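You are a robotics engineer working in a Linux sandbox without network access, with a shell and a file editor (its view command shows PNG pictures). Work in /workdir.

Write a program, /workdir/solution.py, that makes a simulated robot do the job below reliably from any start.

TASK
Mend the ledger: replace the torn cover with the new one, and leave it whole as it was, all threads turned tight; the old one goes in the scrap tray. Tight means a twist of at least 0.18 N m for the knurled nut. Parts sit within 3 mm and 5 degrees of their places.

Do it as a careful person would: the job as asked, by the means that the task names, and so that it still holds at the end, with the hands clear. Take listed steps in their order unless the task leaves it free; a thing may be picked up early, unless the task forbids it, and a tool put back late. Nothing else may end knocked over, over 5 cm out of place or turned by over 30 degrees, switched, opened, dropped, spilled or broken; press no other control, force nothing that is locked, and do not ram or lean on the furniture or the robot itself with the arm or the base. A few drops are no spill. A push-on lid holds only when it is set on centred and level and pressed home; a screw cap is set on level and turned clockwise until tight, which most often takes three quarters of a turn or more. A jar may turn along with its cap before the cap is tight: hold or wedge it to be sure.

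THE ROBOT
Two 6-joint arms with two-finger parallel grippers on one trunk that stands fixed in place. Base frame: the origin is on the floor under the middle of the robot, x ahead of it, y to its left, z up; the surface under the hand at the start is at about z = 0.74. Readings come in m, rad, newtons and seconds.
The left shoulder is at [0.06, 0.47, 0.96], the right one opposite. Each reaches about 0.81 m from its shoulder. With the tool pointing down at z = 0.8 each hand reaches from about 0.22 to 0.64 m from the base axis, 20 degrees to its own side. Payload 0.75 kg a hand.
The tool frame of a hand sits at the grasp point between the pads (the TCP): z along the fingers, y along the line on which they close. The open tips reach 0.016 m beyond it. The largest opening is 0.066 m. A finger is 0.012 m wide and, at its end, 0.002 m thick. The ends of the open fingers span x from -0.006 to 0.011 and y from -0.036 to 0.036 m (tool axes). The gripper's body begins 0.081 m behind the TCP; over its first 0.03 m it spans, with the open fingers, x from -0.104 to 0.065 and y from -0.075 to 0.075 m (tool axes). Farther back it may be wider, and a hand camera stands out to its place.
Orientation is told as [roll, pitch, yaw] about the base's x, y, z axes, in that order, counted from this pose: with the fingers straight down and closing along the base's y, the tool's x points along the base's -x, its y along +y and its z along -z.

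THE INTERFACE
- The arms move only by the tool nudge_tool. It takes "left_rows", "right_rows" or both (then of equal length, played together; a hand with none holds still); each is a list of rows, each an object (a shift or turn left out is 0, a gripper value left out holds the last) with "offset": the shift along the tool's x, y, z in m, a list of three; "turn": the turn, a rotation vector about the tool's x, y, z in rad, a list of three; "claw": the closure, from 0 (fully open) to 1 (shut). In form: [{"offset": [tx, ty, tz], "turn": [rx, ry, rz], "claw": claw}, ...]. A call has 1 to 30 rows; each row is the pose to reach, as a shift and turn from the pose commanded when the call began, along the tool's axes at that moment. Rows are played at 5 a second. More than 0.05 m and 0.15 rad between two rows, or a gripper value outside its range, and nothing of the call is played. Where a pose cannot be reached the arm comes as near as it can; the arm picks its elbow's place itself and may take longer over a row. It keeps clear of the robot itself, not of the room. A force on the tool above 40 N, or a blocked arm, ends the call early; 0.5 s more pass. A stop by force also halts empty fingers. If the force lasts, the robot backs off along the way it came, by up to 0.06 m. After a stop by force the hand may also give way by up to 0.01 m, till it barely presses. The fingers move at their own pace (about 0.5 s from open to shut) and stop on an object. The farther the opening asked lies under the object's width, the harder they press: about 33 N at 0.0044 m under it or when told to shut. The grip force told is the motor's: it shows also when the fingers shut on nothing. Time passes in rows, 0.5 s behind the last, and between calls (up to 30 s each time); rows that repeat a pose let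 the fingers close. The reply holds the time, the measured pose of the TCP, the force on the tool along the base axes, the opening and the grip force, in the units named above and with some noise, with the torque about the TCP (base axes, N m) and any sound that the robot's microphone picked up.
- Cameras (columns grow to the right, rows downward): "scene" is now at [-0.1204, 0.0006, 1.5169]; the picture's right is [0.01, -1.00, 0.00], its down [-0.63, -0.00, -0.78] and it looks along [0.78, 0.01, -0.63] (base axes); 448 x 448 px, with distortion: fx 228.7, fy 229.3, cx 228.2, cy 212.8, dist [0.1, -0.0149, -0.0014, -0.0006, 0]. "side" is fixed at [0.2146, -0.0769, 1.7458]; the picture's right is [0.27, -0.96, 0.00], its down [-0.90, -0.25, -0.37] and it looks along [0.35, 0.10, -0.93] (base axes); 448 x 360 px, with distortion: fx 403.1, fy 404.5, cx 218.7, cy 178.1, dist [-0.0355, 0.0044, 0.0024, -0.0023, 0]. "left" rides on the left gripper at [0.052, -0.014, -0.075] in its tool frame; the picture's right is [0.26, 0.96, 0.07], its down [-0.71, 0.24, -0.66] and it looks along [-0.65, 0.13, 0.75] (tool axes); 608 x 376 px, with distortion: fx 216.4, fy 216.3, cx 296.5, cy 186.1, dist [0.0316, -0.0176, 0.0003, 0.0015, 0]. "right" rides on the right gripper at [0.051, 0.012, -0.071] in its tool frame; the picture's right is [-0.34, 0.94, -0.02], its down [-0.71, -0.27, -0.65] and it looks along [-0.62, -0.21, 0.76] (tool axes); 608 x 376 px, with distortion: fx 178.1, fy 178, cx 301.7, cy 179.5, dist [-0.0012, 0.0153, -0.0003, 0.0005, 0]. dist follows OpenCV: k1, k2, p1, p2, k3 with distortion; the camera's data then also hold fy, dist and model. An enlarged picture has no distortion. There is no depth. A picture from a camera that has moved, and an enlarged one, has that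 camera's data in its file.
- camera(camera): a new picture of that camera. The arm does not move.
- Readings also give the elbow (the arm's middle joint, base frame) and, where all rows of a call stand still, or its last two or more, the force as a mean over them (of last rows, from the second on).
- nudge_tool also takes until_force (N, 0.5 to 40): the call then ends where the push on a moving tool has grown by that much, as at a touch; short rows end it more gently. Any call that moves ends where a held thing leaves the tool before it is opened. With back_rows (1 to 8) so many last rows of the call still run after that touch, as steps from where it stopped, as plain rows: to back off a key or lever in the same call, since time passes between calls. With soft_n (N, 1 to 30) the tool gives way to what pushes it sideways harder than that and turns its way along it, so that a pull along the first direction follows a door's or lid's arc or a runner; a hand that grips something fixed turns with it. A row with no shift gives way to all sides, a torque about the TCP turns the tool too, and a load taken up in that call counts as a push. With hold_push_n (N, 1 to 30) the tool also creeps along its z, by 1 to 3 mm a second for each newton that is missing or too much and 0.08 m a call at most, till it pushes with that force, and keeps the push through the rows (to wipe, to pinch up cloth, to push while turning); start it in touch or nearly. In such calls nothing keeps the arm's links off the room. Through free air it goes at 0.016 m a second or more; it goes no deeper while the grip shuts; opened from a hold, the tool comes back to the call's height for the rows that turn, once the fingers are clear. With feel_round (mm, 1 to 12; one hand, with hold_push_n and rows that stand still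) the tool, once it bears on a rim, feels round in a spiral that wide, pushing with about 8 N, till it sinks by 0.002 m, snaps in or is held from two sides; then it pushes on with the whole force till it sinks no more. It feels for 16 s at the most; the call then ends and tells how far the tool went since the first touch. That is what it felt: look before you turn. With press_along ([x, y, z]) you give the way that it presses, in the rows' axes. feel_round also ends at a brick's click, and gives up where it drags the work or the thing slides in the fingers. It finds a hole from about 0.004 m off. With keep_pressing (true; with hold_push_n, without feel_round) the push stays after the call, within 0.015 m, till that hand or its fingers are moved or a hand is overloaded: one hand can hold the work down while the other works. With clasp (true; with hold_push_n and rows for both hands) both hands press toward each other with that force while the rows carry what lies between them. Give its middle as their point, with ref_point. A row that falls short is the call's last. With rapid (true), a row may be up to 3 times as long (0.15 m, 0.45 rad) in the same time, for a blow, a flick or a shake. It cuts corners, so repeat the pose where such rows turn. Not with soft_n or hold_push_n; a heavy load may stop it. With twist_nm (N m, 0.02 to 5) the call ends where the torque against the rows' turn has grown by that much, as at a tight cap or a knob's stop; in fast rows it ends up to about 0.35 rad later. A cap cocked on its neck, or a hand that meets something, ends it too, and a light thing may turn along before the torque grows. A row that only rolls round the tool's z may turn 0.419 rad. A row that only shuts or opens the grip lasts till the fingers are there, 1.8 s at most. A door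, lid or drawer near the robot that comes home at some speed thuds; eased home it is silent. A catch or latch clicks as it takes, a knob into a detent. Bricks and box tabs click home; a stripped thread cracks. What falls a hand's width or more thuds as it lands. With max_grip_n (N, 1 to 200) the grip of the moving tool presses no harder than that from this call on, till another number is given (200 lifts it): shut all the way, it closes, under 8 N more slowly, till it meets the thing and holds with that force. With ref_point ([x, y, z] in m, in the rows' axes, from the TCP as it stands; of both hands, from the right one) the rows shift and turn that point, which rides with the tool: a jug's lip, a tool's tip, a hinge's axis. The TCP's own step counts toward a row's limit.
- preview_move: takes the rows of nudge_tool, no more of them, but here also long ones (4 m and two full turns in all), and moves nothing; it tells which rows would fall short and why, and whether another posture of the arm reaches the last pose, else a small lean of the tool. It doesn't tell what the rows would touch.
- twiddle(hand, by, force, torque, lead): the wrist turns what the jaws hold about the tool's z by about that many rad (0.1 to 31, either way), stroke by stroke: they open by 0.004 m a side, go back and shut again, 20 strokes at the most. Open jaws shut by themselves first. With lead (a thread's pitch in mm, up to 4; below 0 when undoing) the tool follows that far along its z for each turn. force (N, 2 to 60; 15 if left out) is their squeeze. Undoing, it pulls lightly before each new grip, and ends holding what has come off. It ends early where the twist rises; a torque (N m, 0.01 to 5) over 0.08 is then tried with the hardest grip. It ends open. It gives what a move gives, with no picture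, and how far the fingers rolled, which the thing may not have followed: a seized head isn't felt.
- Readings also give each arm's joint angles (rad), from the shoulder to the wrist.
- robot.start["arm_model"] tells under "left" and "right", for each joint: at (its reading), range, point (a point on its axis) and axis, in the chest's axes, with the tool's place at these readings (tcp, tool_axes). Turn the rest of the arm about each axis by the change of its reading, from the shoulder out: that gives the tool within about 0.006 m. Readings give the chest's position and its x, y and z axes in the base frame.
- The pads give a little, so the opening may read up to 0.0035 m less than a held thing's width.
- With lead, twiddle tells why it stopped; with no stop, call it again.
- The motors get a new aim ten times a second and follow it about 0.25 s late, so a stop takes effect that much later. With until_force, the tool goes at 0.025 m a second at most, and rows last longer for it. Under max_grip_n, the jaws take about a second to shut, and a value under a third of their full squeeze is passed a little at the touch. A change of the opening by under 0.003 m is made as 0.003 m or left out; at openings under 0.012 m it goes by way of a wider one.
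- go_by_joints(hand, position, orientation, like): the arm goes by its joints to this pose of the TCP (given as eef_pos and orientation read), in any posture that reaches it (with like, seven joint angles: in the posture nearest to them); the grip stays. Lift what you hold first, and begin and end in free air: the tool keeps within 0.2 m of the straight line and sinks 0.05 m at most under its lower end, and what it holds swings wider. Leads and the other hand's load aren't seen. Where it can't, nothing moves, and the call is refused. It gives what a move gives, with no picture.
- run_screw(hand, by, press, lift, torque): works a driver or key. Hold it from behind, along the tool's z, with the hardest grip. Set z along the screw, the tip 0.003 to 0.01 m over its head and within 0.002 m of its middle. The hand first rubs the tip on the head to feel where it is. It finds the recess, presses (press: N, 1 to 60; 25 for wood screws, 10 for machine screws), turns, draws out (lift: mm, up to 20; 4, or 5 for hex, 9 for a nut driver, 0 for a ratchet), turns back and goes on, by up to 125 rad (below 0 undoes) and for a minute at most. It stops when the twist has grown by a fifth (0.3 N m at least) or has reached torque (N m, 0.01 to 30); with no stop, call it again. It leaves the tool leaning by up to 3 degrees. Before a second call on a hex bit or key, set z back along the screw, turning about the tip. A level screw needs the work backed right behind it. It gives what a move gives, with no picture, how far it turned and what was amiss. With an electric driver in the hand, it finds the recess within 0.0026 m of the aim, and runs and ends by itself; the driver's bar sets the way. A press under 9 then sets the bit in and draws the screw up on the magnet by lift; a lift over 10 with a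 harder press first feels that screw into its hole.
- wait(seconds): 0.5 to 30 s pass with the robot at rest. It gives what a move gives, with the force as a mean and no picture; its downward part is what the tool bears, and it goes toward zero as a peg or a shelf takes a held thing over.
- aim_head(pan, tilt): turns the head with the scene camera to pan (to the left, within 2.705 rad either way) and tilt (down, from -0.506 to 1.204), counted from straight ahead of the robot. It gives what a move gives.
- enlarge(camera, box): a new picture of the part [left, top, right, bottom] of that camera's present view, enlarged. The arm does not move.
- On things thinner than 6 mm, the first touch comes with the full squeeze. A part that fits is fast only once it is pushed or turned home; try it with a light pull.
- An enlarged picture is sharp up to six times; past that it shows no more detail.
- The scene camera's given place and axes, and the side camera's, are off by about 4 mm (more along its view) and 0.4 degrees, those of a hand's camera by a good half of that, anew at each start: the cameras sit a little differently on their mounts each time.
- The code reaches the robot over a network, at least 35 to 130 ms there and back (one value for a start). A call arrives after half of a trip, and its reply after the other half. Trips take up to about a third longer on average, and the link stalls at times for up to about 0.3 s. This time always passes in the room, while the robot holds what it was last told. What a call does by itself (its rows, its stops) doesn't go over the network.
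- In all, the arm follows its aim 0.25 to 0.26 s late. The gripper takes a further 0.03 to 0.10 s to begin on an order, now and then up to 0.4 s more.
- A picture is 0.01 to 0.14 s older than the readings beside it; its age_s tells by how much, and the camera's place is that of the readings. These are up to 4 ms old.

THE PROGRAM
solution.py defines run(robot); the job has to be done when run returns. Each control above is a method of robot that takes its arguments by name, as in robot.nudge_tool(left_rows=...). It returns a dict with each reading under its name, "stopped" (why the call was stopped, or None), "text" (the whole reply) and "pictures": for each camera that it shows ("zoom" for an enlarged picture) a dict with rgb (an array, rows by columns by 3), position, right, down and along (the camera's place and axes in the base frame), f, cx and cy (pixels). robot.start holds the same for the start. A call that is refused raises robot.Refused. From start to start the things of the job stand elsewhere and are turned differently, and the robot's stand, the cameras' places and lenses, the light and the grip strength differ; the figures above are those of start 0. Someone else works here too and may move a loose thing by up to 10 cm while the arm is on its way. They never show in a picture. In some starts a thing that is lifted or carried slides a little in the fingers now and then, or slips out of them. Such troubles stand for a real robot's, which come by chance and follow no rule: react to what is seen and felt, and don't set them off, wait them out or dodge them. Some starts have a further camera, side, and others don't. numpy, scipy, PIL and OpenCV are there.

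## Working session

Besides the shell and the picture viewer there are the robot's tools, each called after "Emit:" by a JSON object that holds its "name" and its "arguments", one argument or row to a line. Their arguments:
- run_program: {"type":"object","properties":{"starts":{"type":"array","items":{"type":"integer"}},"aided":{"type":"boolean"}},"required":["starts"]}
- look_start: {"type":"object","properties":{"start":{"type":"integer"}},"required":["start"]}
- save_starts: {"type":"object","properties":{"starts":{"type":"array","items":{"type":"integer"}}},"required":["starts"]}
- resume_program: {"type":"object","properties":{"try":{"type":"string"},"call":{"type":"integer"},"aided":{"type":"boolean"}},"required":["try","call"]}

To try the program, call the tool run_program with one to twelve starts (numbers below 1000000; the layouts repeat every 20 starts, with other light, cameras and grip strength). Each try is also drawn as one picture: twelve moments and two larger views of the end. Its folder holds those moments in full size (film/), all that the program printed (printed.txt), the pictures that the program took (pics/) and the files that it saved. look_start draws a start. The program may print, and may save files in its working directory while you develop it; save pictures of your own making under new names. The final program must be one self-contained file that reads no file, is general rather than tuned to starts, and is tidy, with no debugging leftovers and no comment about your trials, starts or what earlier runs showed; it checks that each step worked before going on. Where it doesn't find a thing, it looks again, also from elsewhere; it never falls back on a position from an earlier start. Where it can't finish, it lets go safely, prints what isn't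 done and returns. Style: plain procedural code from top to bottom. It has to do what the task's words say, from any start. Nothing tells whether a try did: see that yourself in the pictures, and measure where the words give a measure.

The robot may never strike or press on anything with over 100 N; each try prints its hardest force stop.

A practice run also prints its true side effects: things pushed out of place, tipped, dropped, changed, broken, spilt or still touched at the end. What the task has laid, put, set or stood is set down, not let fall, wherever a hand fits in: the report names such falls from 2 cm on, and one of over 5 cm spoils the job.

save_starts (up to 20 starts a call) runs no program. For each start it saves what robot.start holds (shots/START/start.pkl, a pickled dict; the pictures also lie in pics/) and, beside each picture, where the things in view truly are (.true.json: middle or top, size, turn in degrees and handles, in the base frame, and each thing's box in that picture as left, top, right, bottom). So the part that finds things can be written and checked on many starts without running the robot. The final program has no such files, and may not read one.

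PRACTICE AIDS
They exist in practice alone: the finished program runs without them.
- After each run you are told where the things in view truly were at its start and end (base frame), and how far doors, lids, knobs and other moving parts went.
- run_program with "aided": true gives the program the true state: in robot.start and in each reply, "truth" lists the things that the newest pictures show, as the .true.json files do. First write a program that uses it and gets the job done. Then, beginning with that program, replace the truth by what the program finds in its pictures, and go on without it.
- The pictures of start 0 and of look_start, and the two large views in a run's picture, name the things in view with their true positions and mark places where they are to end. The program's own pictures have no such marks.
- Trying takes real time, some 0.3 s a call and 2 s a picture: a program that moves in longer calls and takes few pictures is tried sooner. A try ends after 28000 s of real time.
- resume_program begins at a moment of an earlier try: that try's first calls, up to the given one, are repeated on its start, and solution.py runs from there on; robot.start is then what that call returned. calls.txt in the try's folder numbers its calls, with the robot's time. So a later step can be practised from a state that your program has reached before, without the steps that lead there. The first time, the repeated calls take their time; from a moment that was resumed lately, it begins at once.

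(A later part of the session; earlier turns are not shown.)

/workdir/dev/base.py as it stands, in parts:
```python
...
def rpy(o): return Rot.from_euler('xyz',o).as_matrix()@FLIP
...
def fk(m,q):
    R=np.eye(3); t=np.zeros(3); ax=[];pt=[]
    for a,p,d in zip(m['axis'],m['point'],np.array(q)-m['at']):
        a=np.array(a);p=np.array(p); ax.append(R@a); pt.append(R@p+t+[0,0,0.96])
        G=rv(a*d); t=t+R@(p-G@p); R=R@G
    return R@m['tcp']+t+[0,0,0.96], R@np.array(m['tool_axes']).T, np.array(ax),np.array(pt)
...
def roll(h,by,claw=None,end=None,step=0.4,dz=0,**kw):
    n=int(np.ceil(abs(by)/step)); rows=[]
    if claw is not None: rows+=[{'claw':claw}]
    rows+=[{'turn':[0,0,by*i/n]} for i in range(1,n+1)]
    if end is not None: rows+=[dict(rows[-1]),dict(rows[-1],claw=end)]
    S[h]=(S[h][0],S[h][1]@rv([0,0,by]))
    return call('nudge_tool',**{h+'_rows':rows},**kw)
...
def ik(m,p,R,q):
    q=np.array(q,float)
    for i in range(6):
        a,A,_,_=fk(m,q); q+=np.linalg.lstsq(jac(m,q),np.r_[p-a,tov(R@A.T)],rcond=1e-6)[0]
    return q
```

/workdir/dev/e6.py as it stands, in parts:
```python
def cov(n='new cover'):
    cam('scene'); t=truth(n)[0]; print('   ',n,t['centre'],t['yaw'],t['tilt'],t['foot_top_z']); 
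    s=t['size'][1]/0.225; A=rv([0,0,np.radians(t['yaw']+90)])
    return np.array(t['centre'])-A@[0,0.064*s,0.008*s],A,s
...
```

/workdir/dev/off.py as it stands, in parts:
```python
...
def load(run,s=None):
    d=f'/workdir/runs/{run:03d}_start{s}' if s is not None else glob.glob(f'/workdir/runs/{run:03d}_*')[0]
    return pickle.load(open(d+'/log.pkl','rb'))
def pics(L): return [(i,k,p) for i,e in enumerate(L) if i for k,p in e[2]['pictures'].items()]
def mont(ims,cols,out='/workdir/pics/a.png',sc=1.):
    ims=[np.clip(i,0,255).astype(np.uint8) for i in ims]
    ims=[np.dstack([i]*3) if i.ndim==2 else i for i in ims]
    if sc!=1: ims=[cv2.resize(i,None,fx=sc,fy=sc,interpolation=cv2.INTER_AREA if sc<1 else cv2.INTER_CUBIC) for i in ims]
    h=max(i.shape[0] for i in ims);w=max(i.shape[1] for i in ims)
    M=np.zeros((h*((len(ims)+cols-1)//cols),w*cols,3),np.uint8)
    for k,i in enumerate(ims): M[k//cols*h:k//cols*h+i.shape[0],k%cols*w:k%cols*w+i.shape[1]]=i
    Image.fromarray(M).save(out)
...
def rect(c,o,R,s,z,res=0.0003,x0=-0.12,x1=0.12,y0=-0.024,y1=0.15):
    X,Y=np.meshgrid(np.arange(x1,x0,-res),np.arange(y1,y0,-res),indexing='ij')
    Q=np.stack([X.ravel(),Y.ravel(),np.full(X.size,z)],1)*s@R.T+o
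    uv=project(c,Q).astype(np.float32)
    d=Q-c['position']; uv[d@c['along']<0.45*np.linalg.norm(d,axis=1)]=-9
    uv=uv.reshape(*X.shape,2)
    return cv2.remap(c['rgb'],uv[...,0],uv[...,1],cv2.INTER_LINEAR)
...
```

View /workdir/pics/a.png

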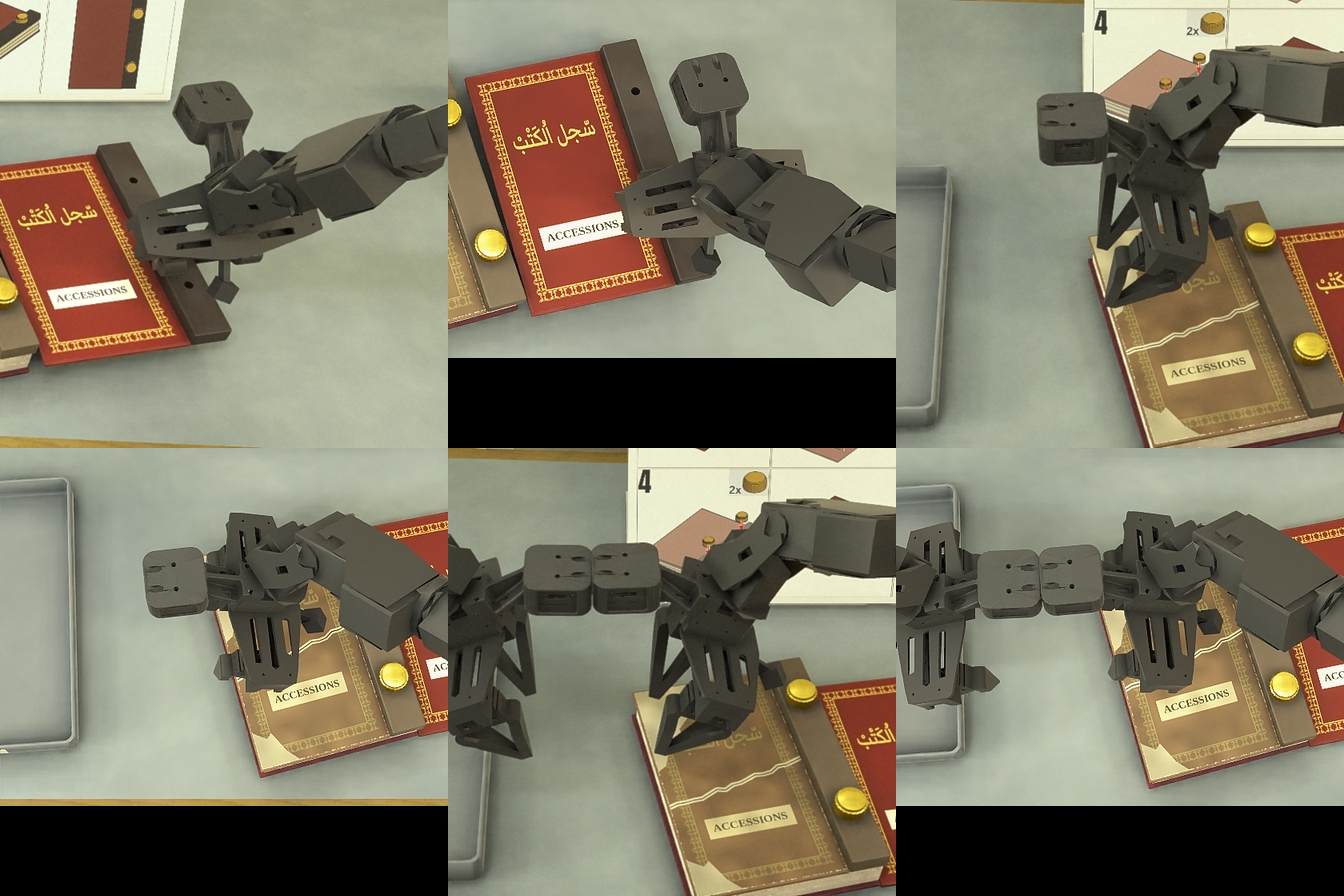

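View /workdir/pics/b.png

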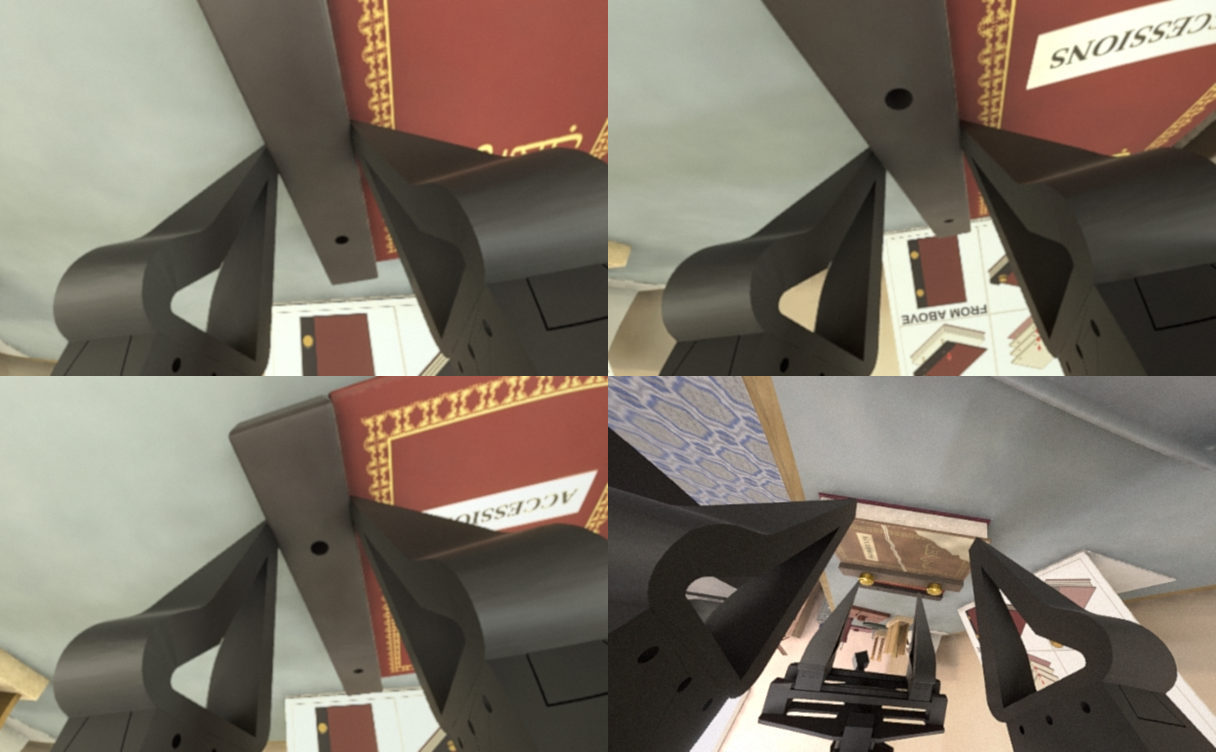

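```bash
cd /workdir
cat > dev/t.py <<'E'
from off import *
import matplotlib; matplotlib.use('Agg')
E
cd dev; python t.py 2>&1 | tail -1
cat > t.py <<'E'
from off import *
for s in (10,11,12,13,14):
    L=load(9,s); M=L[0][2]['arm_model']
    for h in('right','left'):
        m=M[h]; prev=np.array(L[0][2][h+'_joint angles']); E=[];D=[];Q=[];F=[]
        for n,kw,r,c in L[1:]:
            if n=='go_by_joints' and kw['hand']==h:
                q=np.array(r[h+'_joint angles']); qm=ik(m,np.array(r[h+'_eef_pos']),rpy(r[h+'_orientation']),q); qc=ik(m,*c[h],q)
                F.append(fk(m,q)[0]-r[h+'_eef_pos'])
                E.append((qm-qc)*1000);D.append(q-prev);Q.append(q);prev=q
        E=np.array(E);D=np.array(D)
        print(s,h,'fk',(np.mean(F,0)*1e3).round(1),(np.std(F,0)*1e3).round(1))
        if s<12:
          for j in(0,1,3,4,5,6): print('  j',j,'+',E[D[:,j]>0,j].round(0),'-',E[D[:,j]<0,j].round(0))
        else: print('   ',[(np.median(E[D[:,j]>0,j]).round(0).item(),np.median(E[D[:,j]<0,j]).round(0).item()) for j in (0,1,3,4,5,6)])
L=load(10,7); m=L[0][2]['arm_model']['right'];h='right'; pc=pm=0
for i,(n,kw,r,c) in enumerate(L[:62]):
    if i and h+'_eef_pos' in r:
        q=np.array(r[h+'_joint angles']); qm=ik(m,np.array(r[h+'_eef_pos']),rpy(r[h+'_orientation']),q); qc=ik(m,*c[h],q)
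        J=[0,1,3,4,5,6]
        print(i,n[:5],'dc',((qc-pc)[J]*1e3).round(0),'dm',((qm-pm)[J]*1e3).round(0),'e',((qm-qc)[J]*1e3).round(0)); pc=qc;pm=qm
E
python t.py
```

```text
ModuleNotFoundError: No module named 'matplotlib'
10 right fk [ 0.1 -0.1 -0. ] [0.3 0.2 0.3]
  j 0 + [ 0. -5. -3. -3.] - [6. 3. 1. 2. 9.]
  j 1 + [10.  8.  9.  5.  9.  7. 12.] - [14. 33. 29. 29. 14.]
  j 3 + [ 0.  0.  1. -5. -4.  2.] - [13. 15. 23. 17. 18. 10.]
  j 4 + [-1. -3. -9.  1. -9. -6.] - [-2. -2.  7.  5.  0.  9.]
  j 5 + [ 2.  4.  1. -7. -5. -6. -3.] - [ 3.  2. 11.  3.  1.]
  j 6 + [-5. -6. -8. -6. -6. -9.] - [ 6. 11.  7.  7. 13. 13.]
10 left fk [0.  0.  0.2] [0.2 0.3 0.3]
  j 0 + [-0. -2. -3. -0. -2.] - [ 5.  6.  3. -4.  2.  5.]
  j 1 + [10.  9.  9. 10.  5.  6. 35.] - [13. 34. 27. 29. 12.]
  j 3 + [ 1.  2.  2. -2. -2.  1.] - [13. 14. 15. 22. 20.  3.]
  j 4 + [ 3. -5. -5. -1. -7.] - [ 1.  9. -3.  5.  1.]
  j 5 + [  2.   0.   1. -11.  -7.  -0.] - [ 2.  4. -0.  6.  4.  3.]
  j 6 + [-1. -7. -6. -4. -7. -4.] - [ 5.  6. 14.  1. 11.  6.]
11 right fk [-0.1 -0.   0.1] [0.2 0.2 0.4]
  j 0 + [ 0.  0. -6. -3. -1.] - [8. 3. 2. 0. 2. 5.]
  j 1 + [ 8. 10.  7.  9.  8.  5. 10.] - [14. 32. 27. 29. 13.]
  j 3 + [-0. -1.  2. -3. -3.  1.] - [17. 18. 16. 20. 21. 15.]
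  j 4 + [ 1. -6. -7. -9. -2.] - [-2.  1.  8.  6. -1. -2.  4.]
  j 5 + [-2. -2.  0. -7. -4.  0.] - [3. 4. 0. 6. 5. 2.]
  j 6 + [ -6. -10.  -9.  -6.  -8. -10.] - [ 4.  5.  8.  1. 10.  3.]
11 left fk [-0.1  0.  -0.1] [0.2 0.2 0.3]
  j 0 + [-2. -3. -2.  1. -3.] - [ 9. -3.  6.  4. -2.  2.  8.]
  j 1 + [ 7. 10.  6.  5. 13.  9. 11.] - [15. 35. 26. 26. 12.]
  j 3 + [-0.  3. -2. -0. -0.  1.] - [22. 21. 23. 11. 17. 11.]
  j 4 + [ 2. -8. -8. -1. -7.] - [-2. -1.  0.  6.  8. -0.]
  j 5 + [ 2. -4. -7. -6.  2. -2. -1.] - [0. 3. 4. 1. 2.]
  j 6 + [-7. -7. -8. -2. -7. -2.] - [ 5.  7. 10.  6.  9.  8.]
12 right fk [ 0.1 -0.1  0.1] [0.2 0.2 0.4]
    [(-2.0, 3.0), (9.0, 28.0), (-2.0, 16.0), (-2.0, 2.0), (-0.0, 4.0), (-8.0, 7.0)]
12 left fk [ 0.   0.1 -0.1] [0.2 0.3 0.2]
    [(-2.0, 5.0), (7.0, 27.0), (-1.0, 20.0), (-5.0, 3.0), (-6.0, 3.0), (-6.0, 8.0)]
13 right fk [0.1 0.  0. ] [0.3 0.3 0.4]
    [(-4.0, 3.0), (8.0, 26.0), (2.0, 16.0), (-5.0, 4.0), (-0.0, 1.0), (-7.0, 4.0)]
13 left fk [ 0.1 -0.   0.1] [0.3 0.1 0.3]
    [(-3.0, 4.0), (8.0, 27.0), (-2.0, 20.0), (-2.0, 4.0), (-4.0, 4.0), (-9.0, 5.0)]
14 right fk [ 0.   0.1 -0.1] [0.3 0.2 0.3]
    [(-2.0, 3.0), (7.0, 25.0), (-1.0, 21.0), (-7.0, 2.0), (-6.0, 3.0), (-7.0, 10.0)]
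14 left fk [-0.  -0.1  0.1] [0.2 0.3 0.3]
    [(-3.0, 4.0), (8.0, 25.0), (1.0, 16.0), (-2.0, 3.0), (-2.0, 2.0), (-6.0, 6.0)]
1 go_by dc [ 457.  -32. 1723.   -0. 1470.  453.] dm [ 457.  -32. 1723.   -0. 1470.  453.] e [ 0.  0. -0.  0.  0.  0.]
2 go_by dc [-680. -407.  344.    0.   44. -677.] dm [-675. -395.  346.   -3.   42. -674.] e [ 6. 12.  2. -3. -2.  4.]
3 aim_h dc [ 0. -0.  0. -0.  0.  0.] dm [ 1.  0.  0. -0.  1.  1.] e [ 6. 12.  2. -3. -1.  4.]
5 go_by dc [ 462.  902. -268.    0. -635.  305.] dm [ 454.  896. -254.    1. -633.  301.] e [-2.  6. 16. -3.  1.  0.]
6 nudge dc [   4.   75.   -1.   29. -139.   41.] dm [   1.   75.   -5.   33. -133.   33.] e [-5.  6. 12.  2.  7. -8.]
7 nudge dc [  2.  47.   1.  -3. -50.   6.] dm [  0.  43.  -0.   1. -53.   0.] e [ -6.   2.  11.   6.   4. -14.]
8 nudge dc [ 1.  5. -0. -5.  4.  8.] dm [-0.  7.  0. -4. -4. 11.] e [ -8.   5.  11.   7.  -4. -11.]
9 nudge dc [ 1. -1. -0. -0.  6. -3.] dm [ 3.  0.  2. -3.  7.  2.] e [-6.  7. 13.  4. -3. -6.]
11 nudge dc [-0.  0.  0.  0. -0. -0.] dm [ 2.  1. -1. -6.  3.  6.] e [-4.  7. 12. -2.  0.  0.]
12 nudge dc [ -0. -91.  -8.  -2.  99.   3.] dm [ -1. -63.  -1.   3.  93.  -2.] e [-5. 35. 19.  3. -6. -4.]
19 wait dc [-0. -0.  0.  0.  0. -0.] dm [ 0.  0. -0. -0. -0.  0.] e [-5. 35. 19.  3. -6. -4.]
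21 nudge dc [  0.  91.   8.   2. -99.  -3.] dm [  2.  63.  -2.  -3. -89.   3.] e [-4.  8.  9. -1.  4.  2.]
22 nudge dc [-0. -0.  0. -0. -0.  0.] dm [-0.  3. -1.  0. -1. -1.] e [-4. 11.  8. -1.  3.  1.]
23 nudge dc [  -0. -207.  -53.   -4.  260.    6.] dm [  -1. -184.  -48.   -3.  256.    2.] e [-5. 34. 13. -0. -1. -4.]
24 go_by dc [-470. -820.  321.  -16.  554. -363.] dm [-463. -839.  309.  -15.  552. -359.] e [ 2. 15.  1.  1. -3.  0.]
26 go_by dc [  503.   671.   220.  -209. -1283.   540.] dm [  496.   661.   217.  -206. -1276.   538.] e [-5.  5. -2.  4.  5. -2.]
27 nudge dc [   7.  117.    8. -411. -165.  480.] dm [   6.  114.    7. -321. -157.  391.] e [ -6.   2.  -3.  95.  13. -90.]
28 nudge dc [  -1.    2.   -1.  114.   -8. -116.] dm [  5.   7.  -1. -41. -12.  42.] e [  1.   7.  -3. -60.  10.  67.]
29 nudge dc [  -4.   -4.    0.  123.    3. -125.] dm [  1.  -1.   4.  37.  -4. -39.] e [   6.   10.    1. -146.    2.  153.]
30 nudge dc [   -7.    63.    -6. -1065.   -40.  1065.] dm [-14.  56.  -4. -31. -40.  17.] e [  -1.    3.    4.  888.    1. -895.]
31 nudge dc [   7.    8.   -4. -487.   20.  501.] dm [   0.    7.   -9. -219.    2.  229.] e [   -8.     2.    -1.  1155.   -16. -1167.]
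32 nudge dc [   5.    1.    4. -123.    9.  126.] dm [   0.   -0.   -0. -116.    6.  116.] e [  -13.     1.    -5.  1163.   -19. -1178.]
34 nudge dc [-0.  0. -0. -0.  0.  0.] dm [  0.   0.  -0. -14.   2.  10.] e [  -12.     1.    -6.  1148.   -17. -1168.]
35 nudge dc [    1.  -132.     1.  1664.    66. -1667.] dm [  10. -104.   15.  497.   84. -483.] e [ -3.  29.   8. -20.   1.  16.]
42 wait dc [ 0. -0.  0. -0.  0.  0.] dm [  0.  -1.   1.  41.  -1. -40.] e [ -2.  27.   9.  21.   0. -24.]
44 nudge dc [   -1.   132.    -1. -1664.   -66.  1667.] dm [    1.   109.    -9. -1518.   -69.  1532.] e [  -1.    4.    2.  168.   -2. -158.]
45 nudge dc [-0.  0.  0. -0. -0.  0.] dm [  0.   0.  -1. -24.   2.  13.] e [  -0.    5.    1.  144.   -1. -145.]
46 nudge dc [    1.  -308.   -35.  1917.   272. -1924.] dm [    6.  -287.   -15.  1761.   262. -1766.] e [  5.  25.  21. -12. -11.  12.]
47 go_by dc [-510. -550. -185.  141. 1193. -548.] dm [-509. -563. -188.  149. 1201. -555.] e [ 7. 13. 18. -4. -3.  5.]
49 go_by dc [ 493.  729.   37.    0. -766.  354.] dm [ 485.  723.   15.    4. -755.  349.] e [-2.  7. -4. -1.  8.  0.]
50 nudge dc [   5.   93.   18.   29. -165.   38.] dm [   5.   95.   21.   26. -167.   38.] e [-2.  9. -2. -5.  6. -0.]
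51 nudge dc [-2. -2. -5.  1.  6.  4.] dm [ 1.  1.  1.  7. -6.  2.] e [ 1. 13.  5.  1. -7. -2.]
52 nudge dc [-2. -2. -5. -4.  9.  1.] dm [-1.  0. -1. -2. 13. -0.] e [ 2. 15.  9.  4. -3. -4.]
53 nudge dc [ -2.  53.  -4.  -2. -59.  -1.] dm [ -0.  46.  -2.  -5. -53.   4.] e [ 4.  8. 11.  1.  4.  1.]
54 nudge dc [-2.  8. -4.  1. -5. -2.] dm [ 1.  8. -6. -7. -0.  9.] e [ 6.  7.  9. -8.  9. 12.]
56 nudge dc [ 0.  0. -0.  0.  0. -0.] dm [ -4.   0.   0.  10.  -7. -16.] e [ 2.  7.  9.  3.  2. -4.]
57 nudge dc [  -0. -110.   -8.   -4.  118.    5.] dm [  0. -86.   1.  -3. 112.   2.] e [ 2. 30. 18.  4. -4. -7.]
```

```bash
mkdir -p /workdir/dev/src && cd /workdir/dev && cat > src/a_geometry.py <<'E'
"""Mend the ledger: swap its torn cover for the new one and screw it shut again.

Poses are 4 x 4 matrices in the base frame. The frame of a cover and of the
ledger lies under the middle of the spine, with x along the spine, y toward the
free edge of the board and z up.
"""
import cv2
import numpy as np
from scipy.linalg import expm
from scipy.optimize import least_squares
from scipy.spatial.transform import Rotation

UP = np.array([0.0, 0.0, 1.0])


# ---------------------------------------------------------------- geometry

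def pose_of(shift=(0, 0, 0), turn=(0, 0, 0)):
    pose = np.eye(4)
    pose[:3, :3] = cv2.Rodrigues(np.array(turn, float))[0]
    pose[:3, 3] = shift
    return pose


def at(x=0.0, y=0.0, z=0.0):
    return pose_of((x, y, z))


def about(x=0.0, y=0.0, z=0.0):
    return pose_of(turn=(x, y, z))


def inv(pose):
    return np.linalg.inv(pose)


def norm(vectors):
    return np.linalg.norm(vectors, axis=-1)


def unit(vectors):
    return vectors / (norm(vectors)[..., None] + 1e-12)


def carry(pose, points):
    return np.asarray(points) @ pose[:3, :3].T + pose[:3, 3]


def turn_of(pose):
    return Rotation.from_matrix(pose[:3, :3]).as_rotvec()


def yaw_of(pose):
    return np.arctan2(pose[1, 0], pose[0, 0])


def tilt_of(pose):
    return np.arccos(np.clip(pose[2, 2], -1, 1))


def wrap(angle):
    return (angle + np.pi) % (2 * np.pi) - np.pi


def level(pose):
    return at(*pose[:3, 3]) @ about(z=yaw_of(pose))


def between(first, last, share):
    step = inv(first) @ last
    return first @ pose_of(share * step[:3, 3], share * turn_of(step))


DOWN = about(y=np.pi)

E
cat > src/b_shapes.py <<'E'

# ---------------------------------------------------------------- the things

POST_X = (-0.062, 0.062)
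BLOCK_TOP = 0.031
SPINE_TOP = 0.016
NUT_TOP = 0.015
POST_SHOULDER = 0.0055
POST_TIP = 0.0105
TRAY_RIM = 0.034
COVER_MIDDLE = (0.0, 0.064, 0.0)

GREY = (140, 140, 140)
BRASS = (205, 160, 45)
RED = (125, 35, 42)
BROWN = (138, 102, 76)
CREAM = (190, 172, 135)


def block(x0, x1, y0, y1, z0, z1):
    return np.array([(x, y, z) for x in (x0, x1) for y in (y0, y1) for z in (z0, z1)])


def drum(radius, z0, z1):
    angles = np.arange(32) * np.pi / 16
    return np.array([(radius * np.cos(a), radius * np.sin(a), z) for a in angles for z in (z0, z1)])


def cover_shape(board, border, label, spine, patches):
    top = 0.004
    parts = [(block(-0.1125, 0.1125, 0.0, 0.144, 0, top), board, 1),
             (block(-0.102, 0.102, 0.026, 0.134, top, top), border, 0),
             (block(-0.093, 0.093, 0.035, 0.125, top, top), board, 0.5),
             (block(-0.0595, -0.039, 0.0423, 0.1169, top, top), label, 1)]
    parts += [(np.array([(x, y, top) for x, y in patch]), label, 0) for patch in patches]
    parts += [(block(-0.1125, 0.1125, -0.016, 0.016, 0, SPINE_TOP), spine, 1)]
    parts += [(drum(0.00395, SPINE_TOP, SPINE_TOP) + (x, 0, 0), (22, 18, 18), 1) for x in POST_X]
    return parts


def tray_shape():
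    x, y, wall = 0.137, 0.109, 0.003
    sides = [(-x, x, y - wall, y), (-x, x, -y, wall - y), (x - wall, x, -y, y), (-x, wall - x, -y, y)]
    return ([(block(-x, x, -y, y, 0, 0), (130, 130, 131), 0)]
            + [(block(*side, 0, TRAY_RIM), (100, 100, 102), 0) for side in sides]
            + [(block(*side, TRAY_RIM, TRAY_RIM), (145, 145, 147), 1) for side in sides])


# A shape is a list of convex parts from the bottom up: corners, colour, weight of its outline.
SHAPES = {
    "tray": tray_shape(),
    "new": cover_shape(RED, (175, 100, 62), (228, 222, 210), (62, 54, 54), []),
    "torn": cover_shape(BROWN, (148, 120, 80), CREAM, (114, 95, 82),
                        [[(0.1125, 0.144), (0.1125, 0.075), (0.01, 0.144)],
                         [(-0.1125, 0.144), (-0.1125, 0.108), (-0.07, 0.144)]]),
    "ledger": [(block(-0.1125, 0.1125, -0.016, 0.144, 0, 0.004), (95, 35, 45), 1),
               (block(-0.109, 0.109, -0.016, 0.139, 0.004, BLOCK_TOP), (185, 175, 158), 0.5)],
}
for index in (0, 1):
    SHAPES[f"post{index}"] = [(drum(0.003, 0, POST_SHOULDER), BRASS, 1),
                              (drum(0.002, POST_SHOULDER, POST_TIP), BRASS, 1)]
    SHAPES[f"nut{index}"] = [(np.vstack([drum(0.0135, 0, 0.0125), drum(0.0118, 0, NUT_TOP)]), BRASS, 1)]

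place = {}
size = {name: np.ones(3) for name in SHAPES}

E
cat > src/c_vision.py <<'E'

# ---------------------------------------------------------------- seeing

def tone(colour):
    return np.log(np.asarray(colour, np.float32) + 15)


def view_of(picture):
    """A picture with its lens and the camera's pose as they are told."""
    pose = np.eye(4)
    pose[:3] = np.transpose([picture[key] for key in ("right", "down", "along", "position")])
    return {"tone": tone(picture["rgb"]), "pose": pose, "dist": picture.get("dist", [0] * 5),
            "focal": np.array([picture["f"], picture.get("fy", picture["f"])]),
            "middle": np.array([picture["cx"], picture["cy"]]),
            "clear": np.pad(np.ones(np.subtract(picture["rgb"].shape[:2], 6), np.float32), 3)}


def pixels(view, points, pose=None):
    local = carry(inv(view["pose"] if pose is None else pose), points)
    depth = np.maximum(local[..., 2], 0.35 * norm(local))
    x, y = local[..., 0] / depth, local[..., 1] / depth
    k1, k2, p1, p2, k3 = view["dist"]
    r = np.minimum(x * x + y * y, 3.0)
    swell = 1 + r * (k1 + r * (k2 + r * k3))
    bent = np.stack([x * swell + 2 * p1 * x * y + p2 * (r + 2 * x * x),
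                     y * swell + 2 * p2 * x * y + p1 * (r + 2 * y * y)], -1)
    return np.where(local[..., 2:] > 0, bent * view["focal"] + view["middle"], -1000)


def sample(image, spots):
    spots = spots.astype(np.float32)
    return cv2.remap(image, spots[..., 0], spots[..., 1], cv2.INTER_LINEAR)


def shadow(points, eye, height):
    """Where the sight lines through the points meet a level plane."""
    drop = np.maximum(eye[2] - points[..., 2:], 0.002)
    return eye[:2] + (points[..., :2] - eye[:2]) * (eye[2] - height) / drop


def outlines(places, eye):
    """The outline of each part as the eye sees it, in the order in which they cover each other."""
    found = []
    for name in sorted(places, key=lambda n: places[n][2, 3] + 0.003 * n.startswith("nut")):
        for corners, colour, weight in SHAPES[name]:
            corners = carry(places[name], corners * size[name])
            hull = cv2.convexHull(shadow(corners, eye, eye[2] - 1).astype(np.float32), returnPoints=False)
            found.append((name, corners[hull[:, 0]], tone(colour), weight))
    return found


def expected_edges(view, names, places):
    """Points on the visible outlines of the named things, with the change of colour across each."""
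    eye = view["pose"][:3, 3]
    parts = outlines(places, eye)
    rows = []
    for number, (name, ring, _, weight) in enumerate(parts):
        if name in names and weight:
            steps = np.roll(ring, -1, 0) - ring
            run = np.r_[0, np.cumsum(norm(steps))]
            gap = max(7 * norm(ring.mean(0) - eye) / view["focal"][0], run[-1] / 160)
            marks = np.arange(gap / 2, run[-1], gap)
            side = np.searchsorted(run, marks) - 1
            along = unit(steps)[side]
            rows.append(np.c_[ring[side] + along * (marks - run[side])[:, None], along,
                              np.tile([number, weight], (len(marks), 1))])
    rows = np.vstack(rows)
    points, along, owner = rows[:, :3], rows[:, 3:6], rows[:, 6].astype(int)
    outward = unit(np.cross(points - eye, along))
    pixel = norm(points - eye)[:, None] / view["focal"][0]
    rays = np.array([points - 0.3 * pixel * outward, points + 2 * pixel * outward]) - eye
    seen = np.full(rays.shape[:2], -1)
    for number, (_, ring, _, _) in enumerate(parts):
        walls = np.cross(ring - eye, np.roll(ring, -1, 0) - ring)
        seen[(rays @ walls.T <= 0).all(-1)] = number
    colours = np.array([part[2] for part in parts] + [tone(GREY)])
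    change = colours[seen[1]] - colours[owner]
    spots = pixels(view, points)
    ahead = unit(pixels(view, points + 1e-4 * along) - spots)
    keep = ((seen[0] == owner) & (seen[1] < owner) & (norm(change) > 0.12)
            & (unit(points - eye) @ view["pose"][:3, 2] > 0.55) & (sample(view["clear"], spots[None])[0] > 0.99))
    edges = {"point": points, "outward": outward, "change": change, "weight": rows[:, 7],
             "normal": np.c_[-ahead[:, 1], ahead[:, 0]], "pixel": pixel[:, 0],
             "name": np.array([part[0] for part in parts])[owner]}
    return {key: value[keep] for key, value in edges.items()}


def freedom(pose, shifts=(0, 0, 0), turns=(0, 0, 0), stretches=()):
    """The ways in which a thing may be off, along the axes of the pose, each at its likely extent."""
    ways = [np.diag([*stretch, 0.0]) for stretch in stretches]
    for axis, shift, turn in zip(np.eye(3), shifts, turns):
        sliding, turning = np.zeros((2, 4, 4))
        sliding[:3, 3] = shift * axis
        turning[:3, :3] = turn * np.cross(np.eye(3), axis)
        ways += [way for way in (sliding, turning) if way.any()]
    return [pose @ way @ inv(pose) for way in ways]


def moved(places, names, ways, amounts):
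    motion = expm(np.tensordot(amounts, ways, 1))
    return {name: motion @ pose if name in names else pose for name, pose in places.items()}


def rough_fit(view, names, places, ways):
    """Narrow down, from coarse to fine, by how much of each way the things are off."""
    edges = expected_edges(view, names, places)
    best, spread = np.zeros(len(ways)), np.eye(len(ways))
    if len(edges["point"]) < 6:
        return best
    edges = {key: value[::1 + len(value) // 130] for key, value in edges.items()}
    pixel = np.median(edges["pixel"])
    chance = np.random.default_rng(0)
    sway = np.array([(carry(way, edges["point"]) * edges["outward"]).sum(1) for way in ways])
    for count in (1500, 700, 500, 400, 300, 300, 300, 300):
        doubt = np.sqrt((sway * (spread @ sway)).sum(0).mean())
        if doubt < 1.2 * pixel:
            break
        reach = max(min(0.7 * doubt, 0.008), 2 * pixel)
        trials = chance.multivariate_normal(best, spread, count)
        motions = np.tensordot(trials, ways, 1)
        motions = np.eye(4) + motions + motions @ motions / 2
        spots = pixels(view, edges["point"] @ motions[:, :3, :3].transpose(0, 2, 1) + motions[:, None, :3, 3])
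        across = edges["normal"] * (reach / edges["pixel"])[:, None]
        image = cv2.GaussianBlur(view["tone"], (0, 0), 0.4 * reach / pixel)
        change = sample(image, spots + across) - sample(image, spots - across)
        likeness = 2 * (change * edges["change"]).sum(-1) / (norm(change) ** 2 + norm(edges["change"]) ** 2 + 0.02)
        clear = sample(view["clear"], spots + across) * sample(view["clear"], spots - across)
        score = (likeness * clear + 0.2 * (1 - clear)).mean(1) - 0.003 * norm(trials) ** 2
        elite = trials[np.argsort(-score)[:25]]
        best, spread = elite[:8].mean(0), np.cov(elite.T) + 0.12 * spread
    return best


def match_edges(view, edges, span):
    """Look across each expected edge for the picture's own, within span pixels."""
    offsets = np.arange(-span - 1.5, span + 1.6, 0.5)
    spots, normal = pixels(view, edges["point"]), edges["normal"]
    lines = spots[:, None] + normal[:, None] * offsets[:, None]
    aside = np.c_[normal[:, 1], -normal[:, 0]][:, None]
    profile = np.mean([sample(view["tone"], lines + k * aside) for k in (-2, -1, 0, 1, 2)], 0)
    profile = np.exp(profile) / np.exp(profile).mean(1, keepdims=True)
    slope = ((profile[:, 3:] - profile[:, :-3]) * unit(edges["change"])[:, None]).sum(-1)
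    offsets = (offsets[3:] - 0.75)[1:-1]
    before, peak, after = slope[:, :-2], slope[:, 1:-1], slope[:, 2:]
    strong = peak > 0.02 + 0.1 * norm(edges["change"])[:, None]
    merit = peak * strong * (peak >= before) * (peak > after) * np.exp(-(offsets / span) ** 2)
    pick = np.arange(len(spots)), merit.argmax(1)
    bend = np.minimum(before[pick] + after[pick] - 2 * peak[pick], -1e-6)
    found = merit[pick] > 0
    return np.where(found, offsets[pick[1]] + 0.25 * (before[pick] - after[pick]) / bend, span), found


def fit(views, names, ways, places=None):
    """Move the named things together till their outlines lie on those in the pictures.

    Returns the new places, the share of the expected edge points that were found, and their number.
    """
    places = place if places is None else places
    amounts = rough_fit(views[0], names, places, ways)
    for span in (6, 4, 3, 3):
        now = moved(places, names, ways, amounts)
        rows = []
        for view in views:
            edges = expected_edges(view, names, now)
            points = edges["point"]
            if len(points):
                gaps, found = match_edges(view, edges, span)
                slopes = [((pixels(view, points + 0.01 * carry(way, points)) - pixels(view, points))
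                           * edges["normal"]).sum(1) / 0.01 for way in ways]
                noise = np.hypot(0.45, 0.00015 / edges["pixel"])
                rows.append(np.c_[np.transpose(slopes + [gaps]) / noise[:, None], found * edges["weight"]])
        if not rows:
            return places, 0.0, 0
        rows = np.vstack(rows)
        slopes, gaps, weights = rows[:, :-2], rows[:, -2], rows[:, -1]
        step = np.zeros(len(ways))
        for width in (span, 0.7 * span, 1.5, 1.5):
            trust = slopes.T * 0.3 * weights / (1 + ((gaps - slopes @ step) / width) ** 2) ** 2
            step = np.linalg.solve(trust @ slopes + np.eye(len(ways)), trust @ gaps - amounts)
        amounts = amounts + step
    good = (weights > 0) & (abs(gaps - slopes @ step) < 2.2)
    return moved(places, names, ways, amounts), good.mean(), len(good)


def accept(places):
    """Take over fitted places; a stretch in them goes into the thing's size."""
    for name, pose in places.items():
        stretch = norm(pose[:3, :3].T)
        size[name] = size[name] * stretch
        place[name] = pose_of(pose[:3, 3], turn_of(pose[:3, :3] / stretch))

E
cat > lib.py <<'E'
import glob,pickle,time,sys
src=''.join(open(f).read() for f in sorted(glob.glob('/workdir/dev/src/*.py')))
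open('/workdir/dev/sol.py','w').write(src)
sys.dont_write_bytecode=True
import sol
from sol import *
from off import load,pics,mont,Image
np.set_printoptions(precision=4,suppress=True,linewidth=200)
def true_places(T,sizes=True):
    g=lambda n:[t for t in T if t['name']==n]
    out={}
    s=(g('torn cover')+g('new cover'))[0]['size'][1]/0.225
    if sizes:
        for n in size: size[n]=np.ones(3)*s
    for n,k in(('torn cover','torn'),('new cover','new')):
        for t in g(n): out[k]=at(*t['centre'])@about(z=np.radians(t['yaw']+90))@at(0,-0.064*s,-0.008*s)
    for t in g('back board'): out['ledger']=at(*t['centre'])@about(z=np.radians(t['yaw']+90))@at(0,-0.064*s,-t['size'][2]/2)
    for i,t in enumerate(sorted(g('knurled nut'),key=lambda t:t['centre'][0])): out[f'nut{i}']=at(*t['centre'])@at(z=-0.0075*s)
    for t in g('scrap tray'):
        if 'top' in t:
            out['tray']=at(*t['top'])@at(z=-0.004)@about(z=np.radians(t['yaw']+90))
            if sizes: size['tray']=np.array([t['size'][1]/0.274,t['size'][0]/0.218,1])
    return out
def draw(view,names,places=None,sc=2,span=3):
    places=place if places is None else places
    im=np.clip(np.exp(view['tone'])-15,0,255); im[view['clear']<.5]+=(0,0,50); im=cv2.resize(np.clip(im,0,255).astype(np.uint8),None,fx=sc,fy=sc,interpolation=cv2.INTER_CUBIC)
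    e=expected_edges(view,names,places)
    if len(e['point']):
        g,f=match_edges(view,e,span)
        for p,gg,ff in zip(pixels(view,e['point']),g,f):
            cv2.circle(im,tuple((((p+.5)*sc-.5)*16).astype(int)),18,(0,255,0) if ff and abs(gg)<1 else (0,120,255) if ff else (255,0,255),-1,cv2.LINE_AA,4)
    return im
E
cat > t.py <<'E'
from lib import *
ims=[]
for s in range(20):
    L=load(4 if s<10 else 9,s); P=pics(L); T=true_places(L[P[0][0]][2]['truth'])
    place.clear(); place.update(T); o=f'{s}'
    for k,names in((3,['torn','ledger','nut0','nut1']),(4,['new']),(5,['tray'])):
        v=view_of(P[k][2]); n=names[0]; t=time.time(); s0=size[n].copy()
        ways=freedom(place[n],(.012,.012,.002),(.02*(k==3),.01*(k==3),.06),[(.02,.02,.02)] if k<5 else [(.04,0,0),(0,.04,0)])
        pl,q,c=fit([v],names,ways); accept(pl)
        d=inv(T[n])@place[n]
        o+=f' | {q:.2f} {c} {(d[:3,3]*1e3).round(0)} {np.degrees(turn_of(d)[2]).round(1)} {(size[n]/s0).round(3)[:2]} {time.time()-t:.1f}s'
        if s in(3,12): ims.append(draw(v,names,sc=1.2))
    print(o)
mont(ims,3)
E
python t.py
```

```text
0 | 0.76 482 [-7. 14. -1.] -0.4 [0.996 0.996] 0.1s | 0.95 235 [-11.  14.  -1.] -0.4 [0.986 0.986] 0.1s | 0.99 214 [-10.  12.   0.] 0.0 [1.019 1.032] 0.1s
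1 | 0.67 458 [-7.  6. -0.] -0.1 [0.988 0.988] 0.1s | 0.97 286 [-4. 10. -0.] 0.4 [0.989 0.989] 0.1s | 0.88 222 [-13.   5.  -0.] -0.3 [0.986 1.028] 0.1s
2 | 0.74 455 [-2.  7. -0.] -0.3 [0.99 0.99] 0.1s | 0.96 154 [-5.  6. -0.] 0.4 [0.991 0.991] 0.1s | 0.84 179 [1. 9. 0.] -0.3 [1.023 1.074] 0.1s
3 | 0.77 513 [5. 8. 0.] 0.3 [0.999 0.999] 0.1s | 0.96 208 [ 7.  7. -0.] 0.6 [0.997 0.997] 0.1s | 0.70 168 [-1.  5.  0.] 0.3 [0.996 1.078] 0.1s
4 | 0.87 443 [ 5.  7. -0.] -0.3 [0.991 0.991] 0.1s | 1.00 170 [ 6.  6. -0.] -0.2 [0.995 0.995] 0.1s | 0.86 149 [12. -1.  1.] 0.3 [1.033 1.086] 0.1s
5 | 0.85 467 [ 2. -7.  0.] -0.2 [1. 1.] 0.1s | 0.79 78 [ 3. -7.  0.] 0.2 [1.002 1.002] 0.0s | 0.86 176 [-3. -6.  0.] 0.0 [0.993 1.036] 0.1s
6 | 0.88 459 [ 8. -4.  0.] -0.0 [1.003 1.003] 0.1s | 0.96 256 [ 7. -4.  0.] -0.2 [1.007 1.007] 0.1s | 0.90 201 [3. 3. 0.] 0.6 [1.006 1.033] 0.1s
7 | 0.75 502 [-7.  7. -0.] 0.3 [0.994 0.994] 0.1s | 0.98 279 [-5.  6. -0.] 1.2 [0.99 0.99] 0.1s | 0.97 219 [-14.   4.  -0.] 0.1 [1.008 1.022] 0.1s
8 | 0.84 460 [-3. -3.  0.] 0.4 [1.001 1.001] 0.1s | 0.99 242 [-5. -1. -0.] 0.4 [0.993 0.993] 0.1s | 0.88 165 [-7. -8.  0.] 0.0 [1.014 1.073] 0.1s
9 | 0.84 386 [8. 1. 0.] 0.9 [0.997 0.997] 0.1s | 0.99 294 [ 8. -3.  0.] 0.6 [1. 1.] 0.1s | 0.97 176 [ 3. -2.  0.] 0.1 [1.026 1.028] 0.1s
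10 | 0.74 391 [ 4. -7.  0.] -0.3 [1.013 1.013] 0.1s | 0.91 184 [ 4. -7.  0.] -0.2 [1.01 1.01] 0.1s | 0.85 213 [4. 2. 0.] -0.4 [1.035 0.997] 0.1s
11 | 0.79 419 [ 2. -1.  0.] 0.1 [0.998 0.998] 0.1s | 0.93 323 [ 4. -1.  0.] 0.5 [0.996 0.996] 0.1s | 0.83 189 [-3. -3. -0.] 0.5 [0.978 1.029] 0.1s
12 | 0.78 432 [-2. -4. -0.] -0.4 [0.995 0.995] 0.1s | 0.99 290 [-3. -3. -0.] -0.3 [0.993 0.993] 0.1s | 0.99 213 [ 1. -6.  0.] 0.3 [1.017 1.021] 0.1s
13 | 0.90 453 [ 1. -4. -0.] -0.2 [0.992 0.992] 0.1s | 0.99 306 [ 2. -5.  0.] -0.3 [0.995 0.995] 0.1s | 0.97 221 [-0. -7.  0.] 0.3 [1.016 1.022] 0.1s
14 | 0.73 396 [ 1. -1. -0.] -0.4 [0.992 0.992] 0.1s | 0.93 194 [ 1. -2. -0.] 0.4 [0.991 0.991] 0.1s | 0.97 199 [ 2. -5.  0.] -0.0 [1.015 1.024] 0.1s
15 | 0.80 443 [10. 10.  0.] 0.8 [1.009 1.009] 0.1s | 0.98 240 [14.  1.  0.] 0.3 [1.013 1.013] 0.1s | 0.98 230 [12.  7.  1.] 0.4 [1.04 1.04] 0.1s
16 | 0.81 466 [ 1.  6. -0.] 0.3 [0.996 0.996] 0.1s | 0.99 311 [ 3.  7. -0.] 0.3 [0.991 0.991] 0.1s | 0.98 202 [1. 6. 0.] 0.4 [1.025 1.032] 0.1s
17 | 0.69 403 [12. -5.  0.] -0.2 [1.002 1.002] 0.1s | 0.91 309 [  7. -13.   1.] -0.3 [1.007 1.007] 0.1s | 0.76 171 [ 5. -6.  0.] -0.6 [0.997 1.078] 0.1s
18 | 0.68 411 [1. 1. 0.] 0.5 [1.004 1.004] 0.1s | 0.90 214 [-1.  1.  0.] -0.5 [1.002 1.002] 0.1s | 0.81 236 [-1.  1.  0.] -0.4 [1.031 1.013] 0.1s
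19 | 0.72 427 [-9.  5. -0.] -0.1 [0.98 0.98] 0.1s | 0.97 317 [-7. 12. -1.] 1.0 [0.977 0.977] 0.1s | 0.97 199 [-13.   2.  -0.] 0.1 [1.004 1.014] 0.1s
```

View /workdir/pics/a.png

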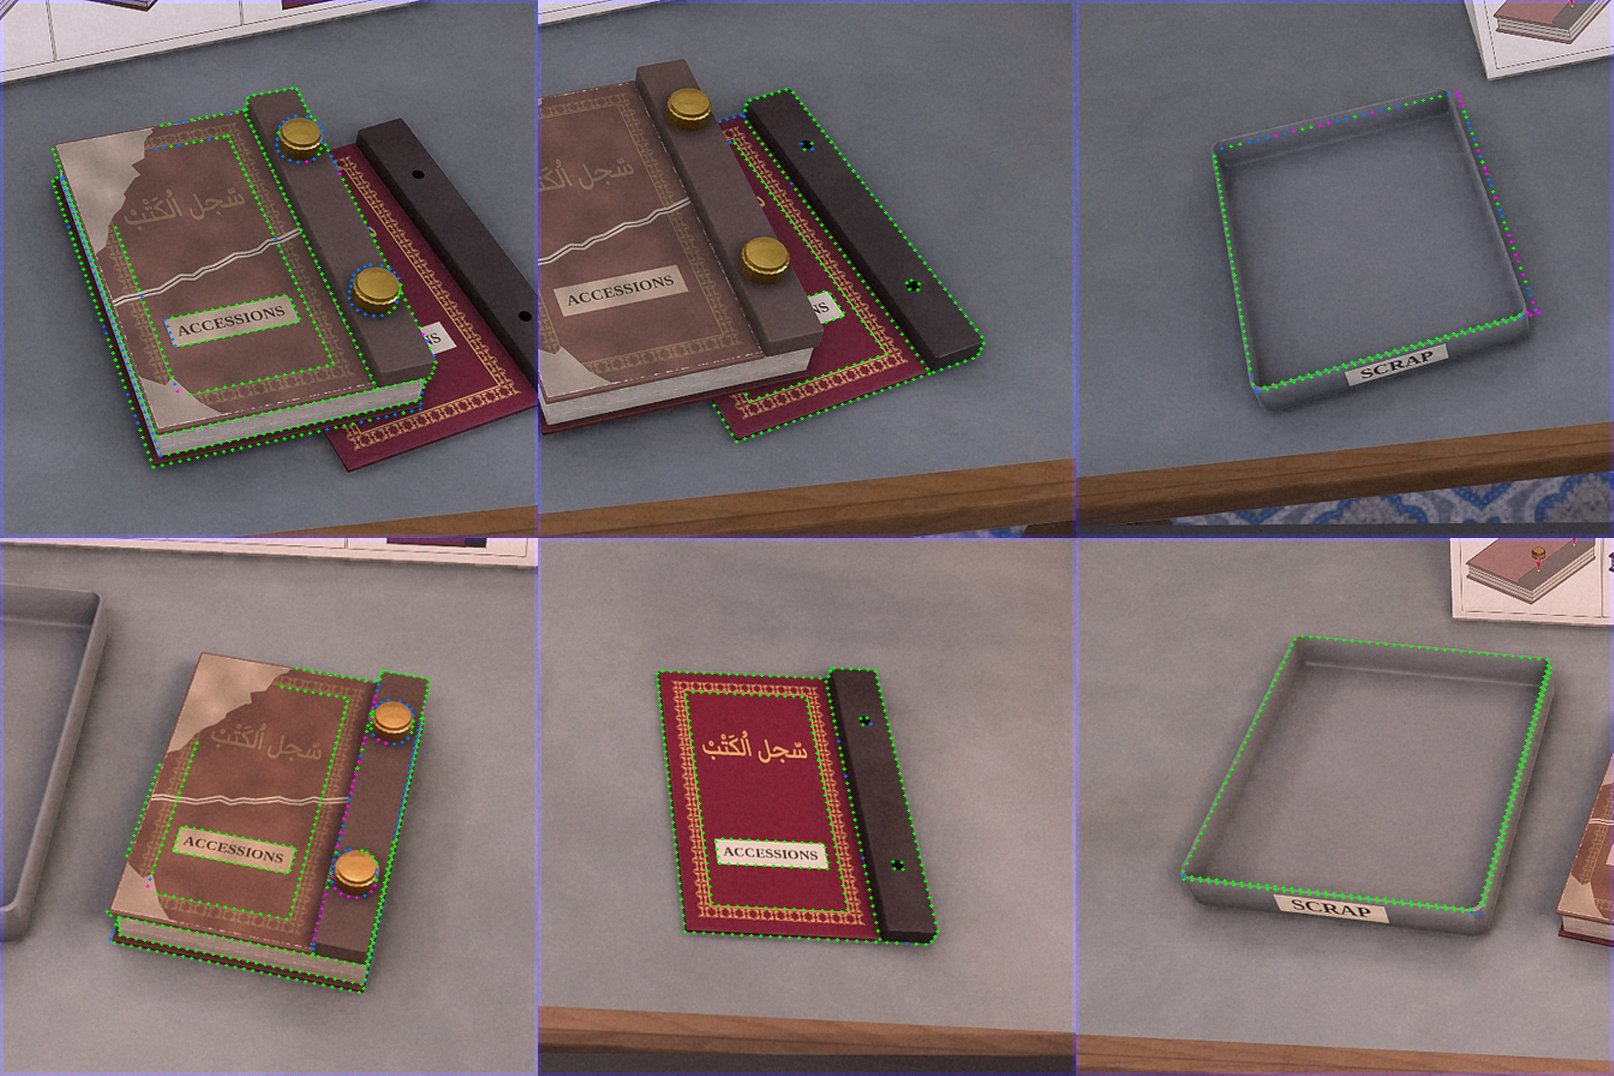

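```bash
cd /workdir/dev
cat > t.py <<'E'
from lib import *
ims=[]
for s in (3,4,17,11):
    L=load(4 if s<10 else 9,s); P=pics(L)
    g=P[5][2]['rgb'].astype(float); m=np.median(g); ims.append((g-m)*2.5+140)
    T=L[P[0][0]][2]['truth']; print([t for t in T if t['name']=='scrap tray'])
for s,k in((11,17),(17,22)):
    L=load(9,s); P=pics(L); g=P[k][2]['rgb'].astype(float)[:,80:528]; ims.append(g)
mont(ims,3)
for s in range(20):
    L=load(4 if s<10 else 9,s); P=pics(L); true_places(L[P[0][0]][2]['truth']); print(s,size['new'][0].round(3),size['tray'][:2]*[.274,.218],(size['tray'][:2]*[.274,.218]-size['new'][0]*np.array([.225,.16])).round(3),end=' | ')
E
python t.py
```

```text
[{'name': 'scrap tray', 'top': [0.462, 0.215, 0.745], 'size': [0.201, 0.255], 'yaw': -71.0}]
[{'name': 'scrap tray', 'top': [0.434, 0.426, 0.748], 'size': [0.212, 0.272], 'yaw': -62.0}, {'name': 'scrap tray', 'centre': [0.434, 0.426, 0.762], 'size': [0.218, 0.278, 0.038], 'yaw': -62.0, 'tilt': 0, 'foot_top_z': [0.744, 0.781]}]
[{'name': 'scrap tray', 'top': [0.518, 0.233, 0.741], 'size': [0.206, 0.271], 'yaw': -61.0}]
[{'name': 'scrap tray', 'top': [0.553, 0.345, 0.75], 'size': [0.213, 0.266], 'yaw': -81.0}]
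0 1.053 [0.292 0.211] [0.055 0.042] | 1 1.071 [0.289 0.23 ] [0.048 0.059] | 2 1.018 [0.268 0.205] [0.039 0.042] | 3 1.053 [0.255 0.201] [0.018 0.032] | 4 0.987 [0.272 0.212] [0.05  0.054] | 5 1.031 [0.276 0.222] [0.044 0.057] | 6 1.0 [0.279 0.217] [0.054 0.057] | 7 1.031 [0.282 0.211] [0.05  0.046] | 8 1.053 [0.265 0.206] [0.028 0.037] | 9 0.991 [0.255 0.225] [0.032 0.066] | 10 0.964 [0.263 0.207] [0.046 0.053] | 11 1.062 [0.266 0.213] [0.027 0.043] | 12 0.964 [0.267 0.23 ] [0.05  0.076] | 13 1.009 [0.29  0.231] [0.063 0.07 ] | 14 0.933 [0.258 0.201] [0.048 0.052] | 15 0.951 [0.276 0.225] [0.062 0.073] | 16 1.062 [0.26  0.227] [0.021 0.057] | 17 1.004 [0.271 0.206] [0.045 0.045] | 18 1.0 [0.294 0.221] [0.069 0.061] | 19 0.996 [0.268 0.228] [0.044 0.069] | 
```

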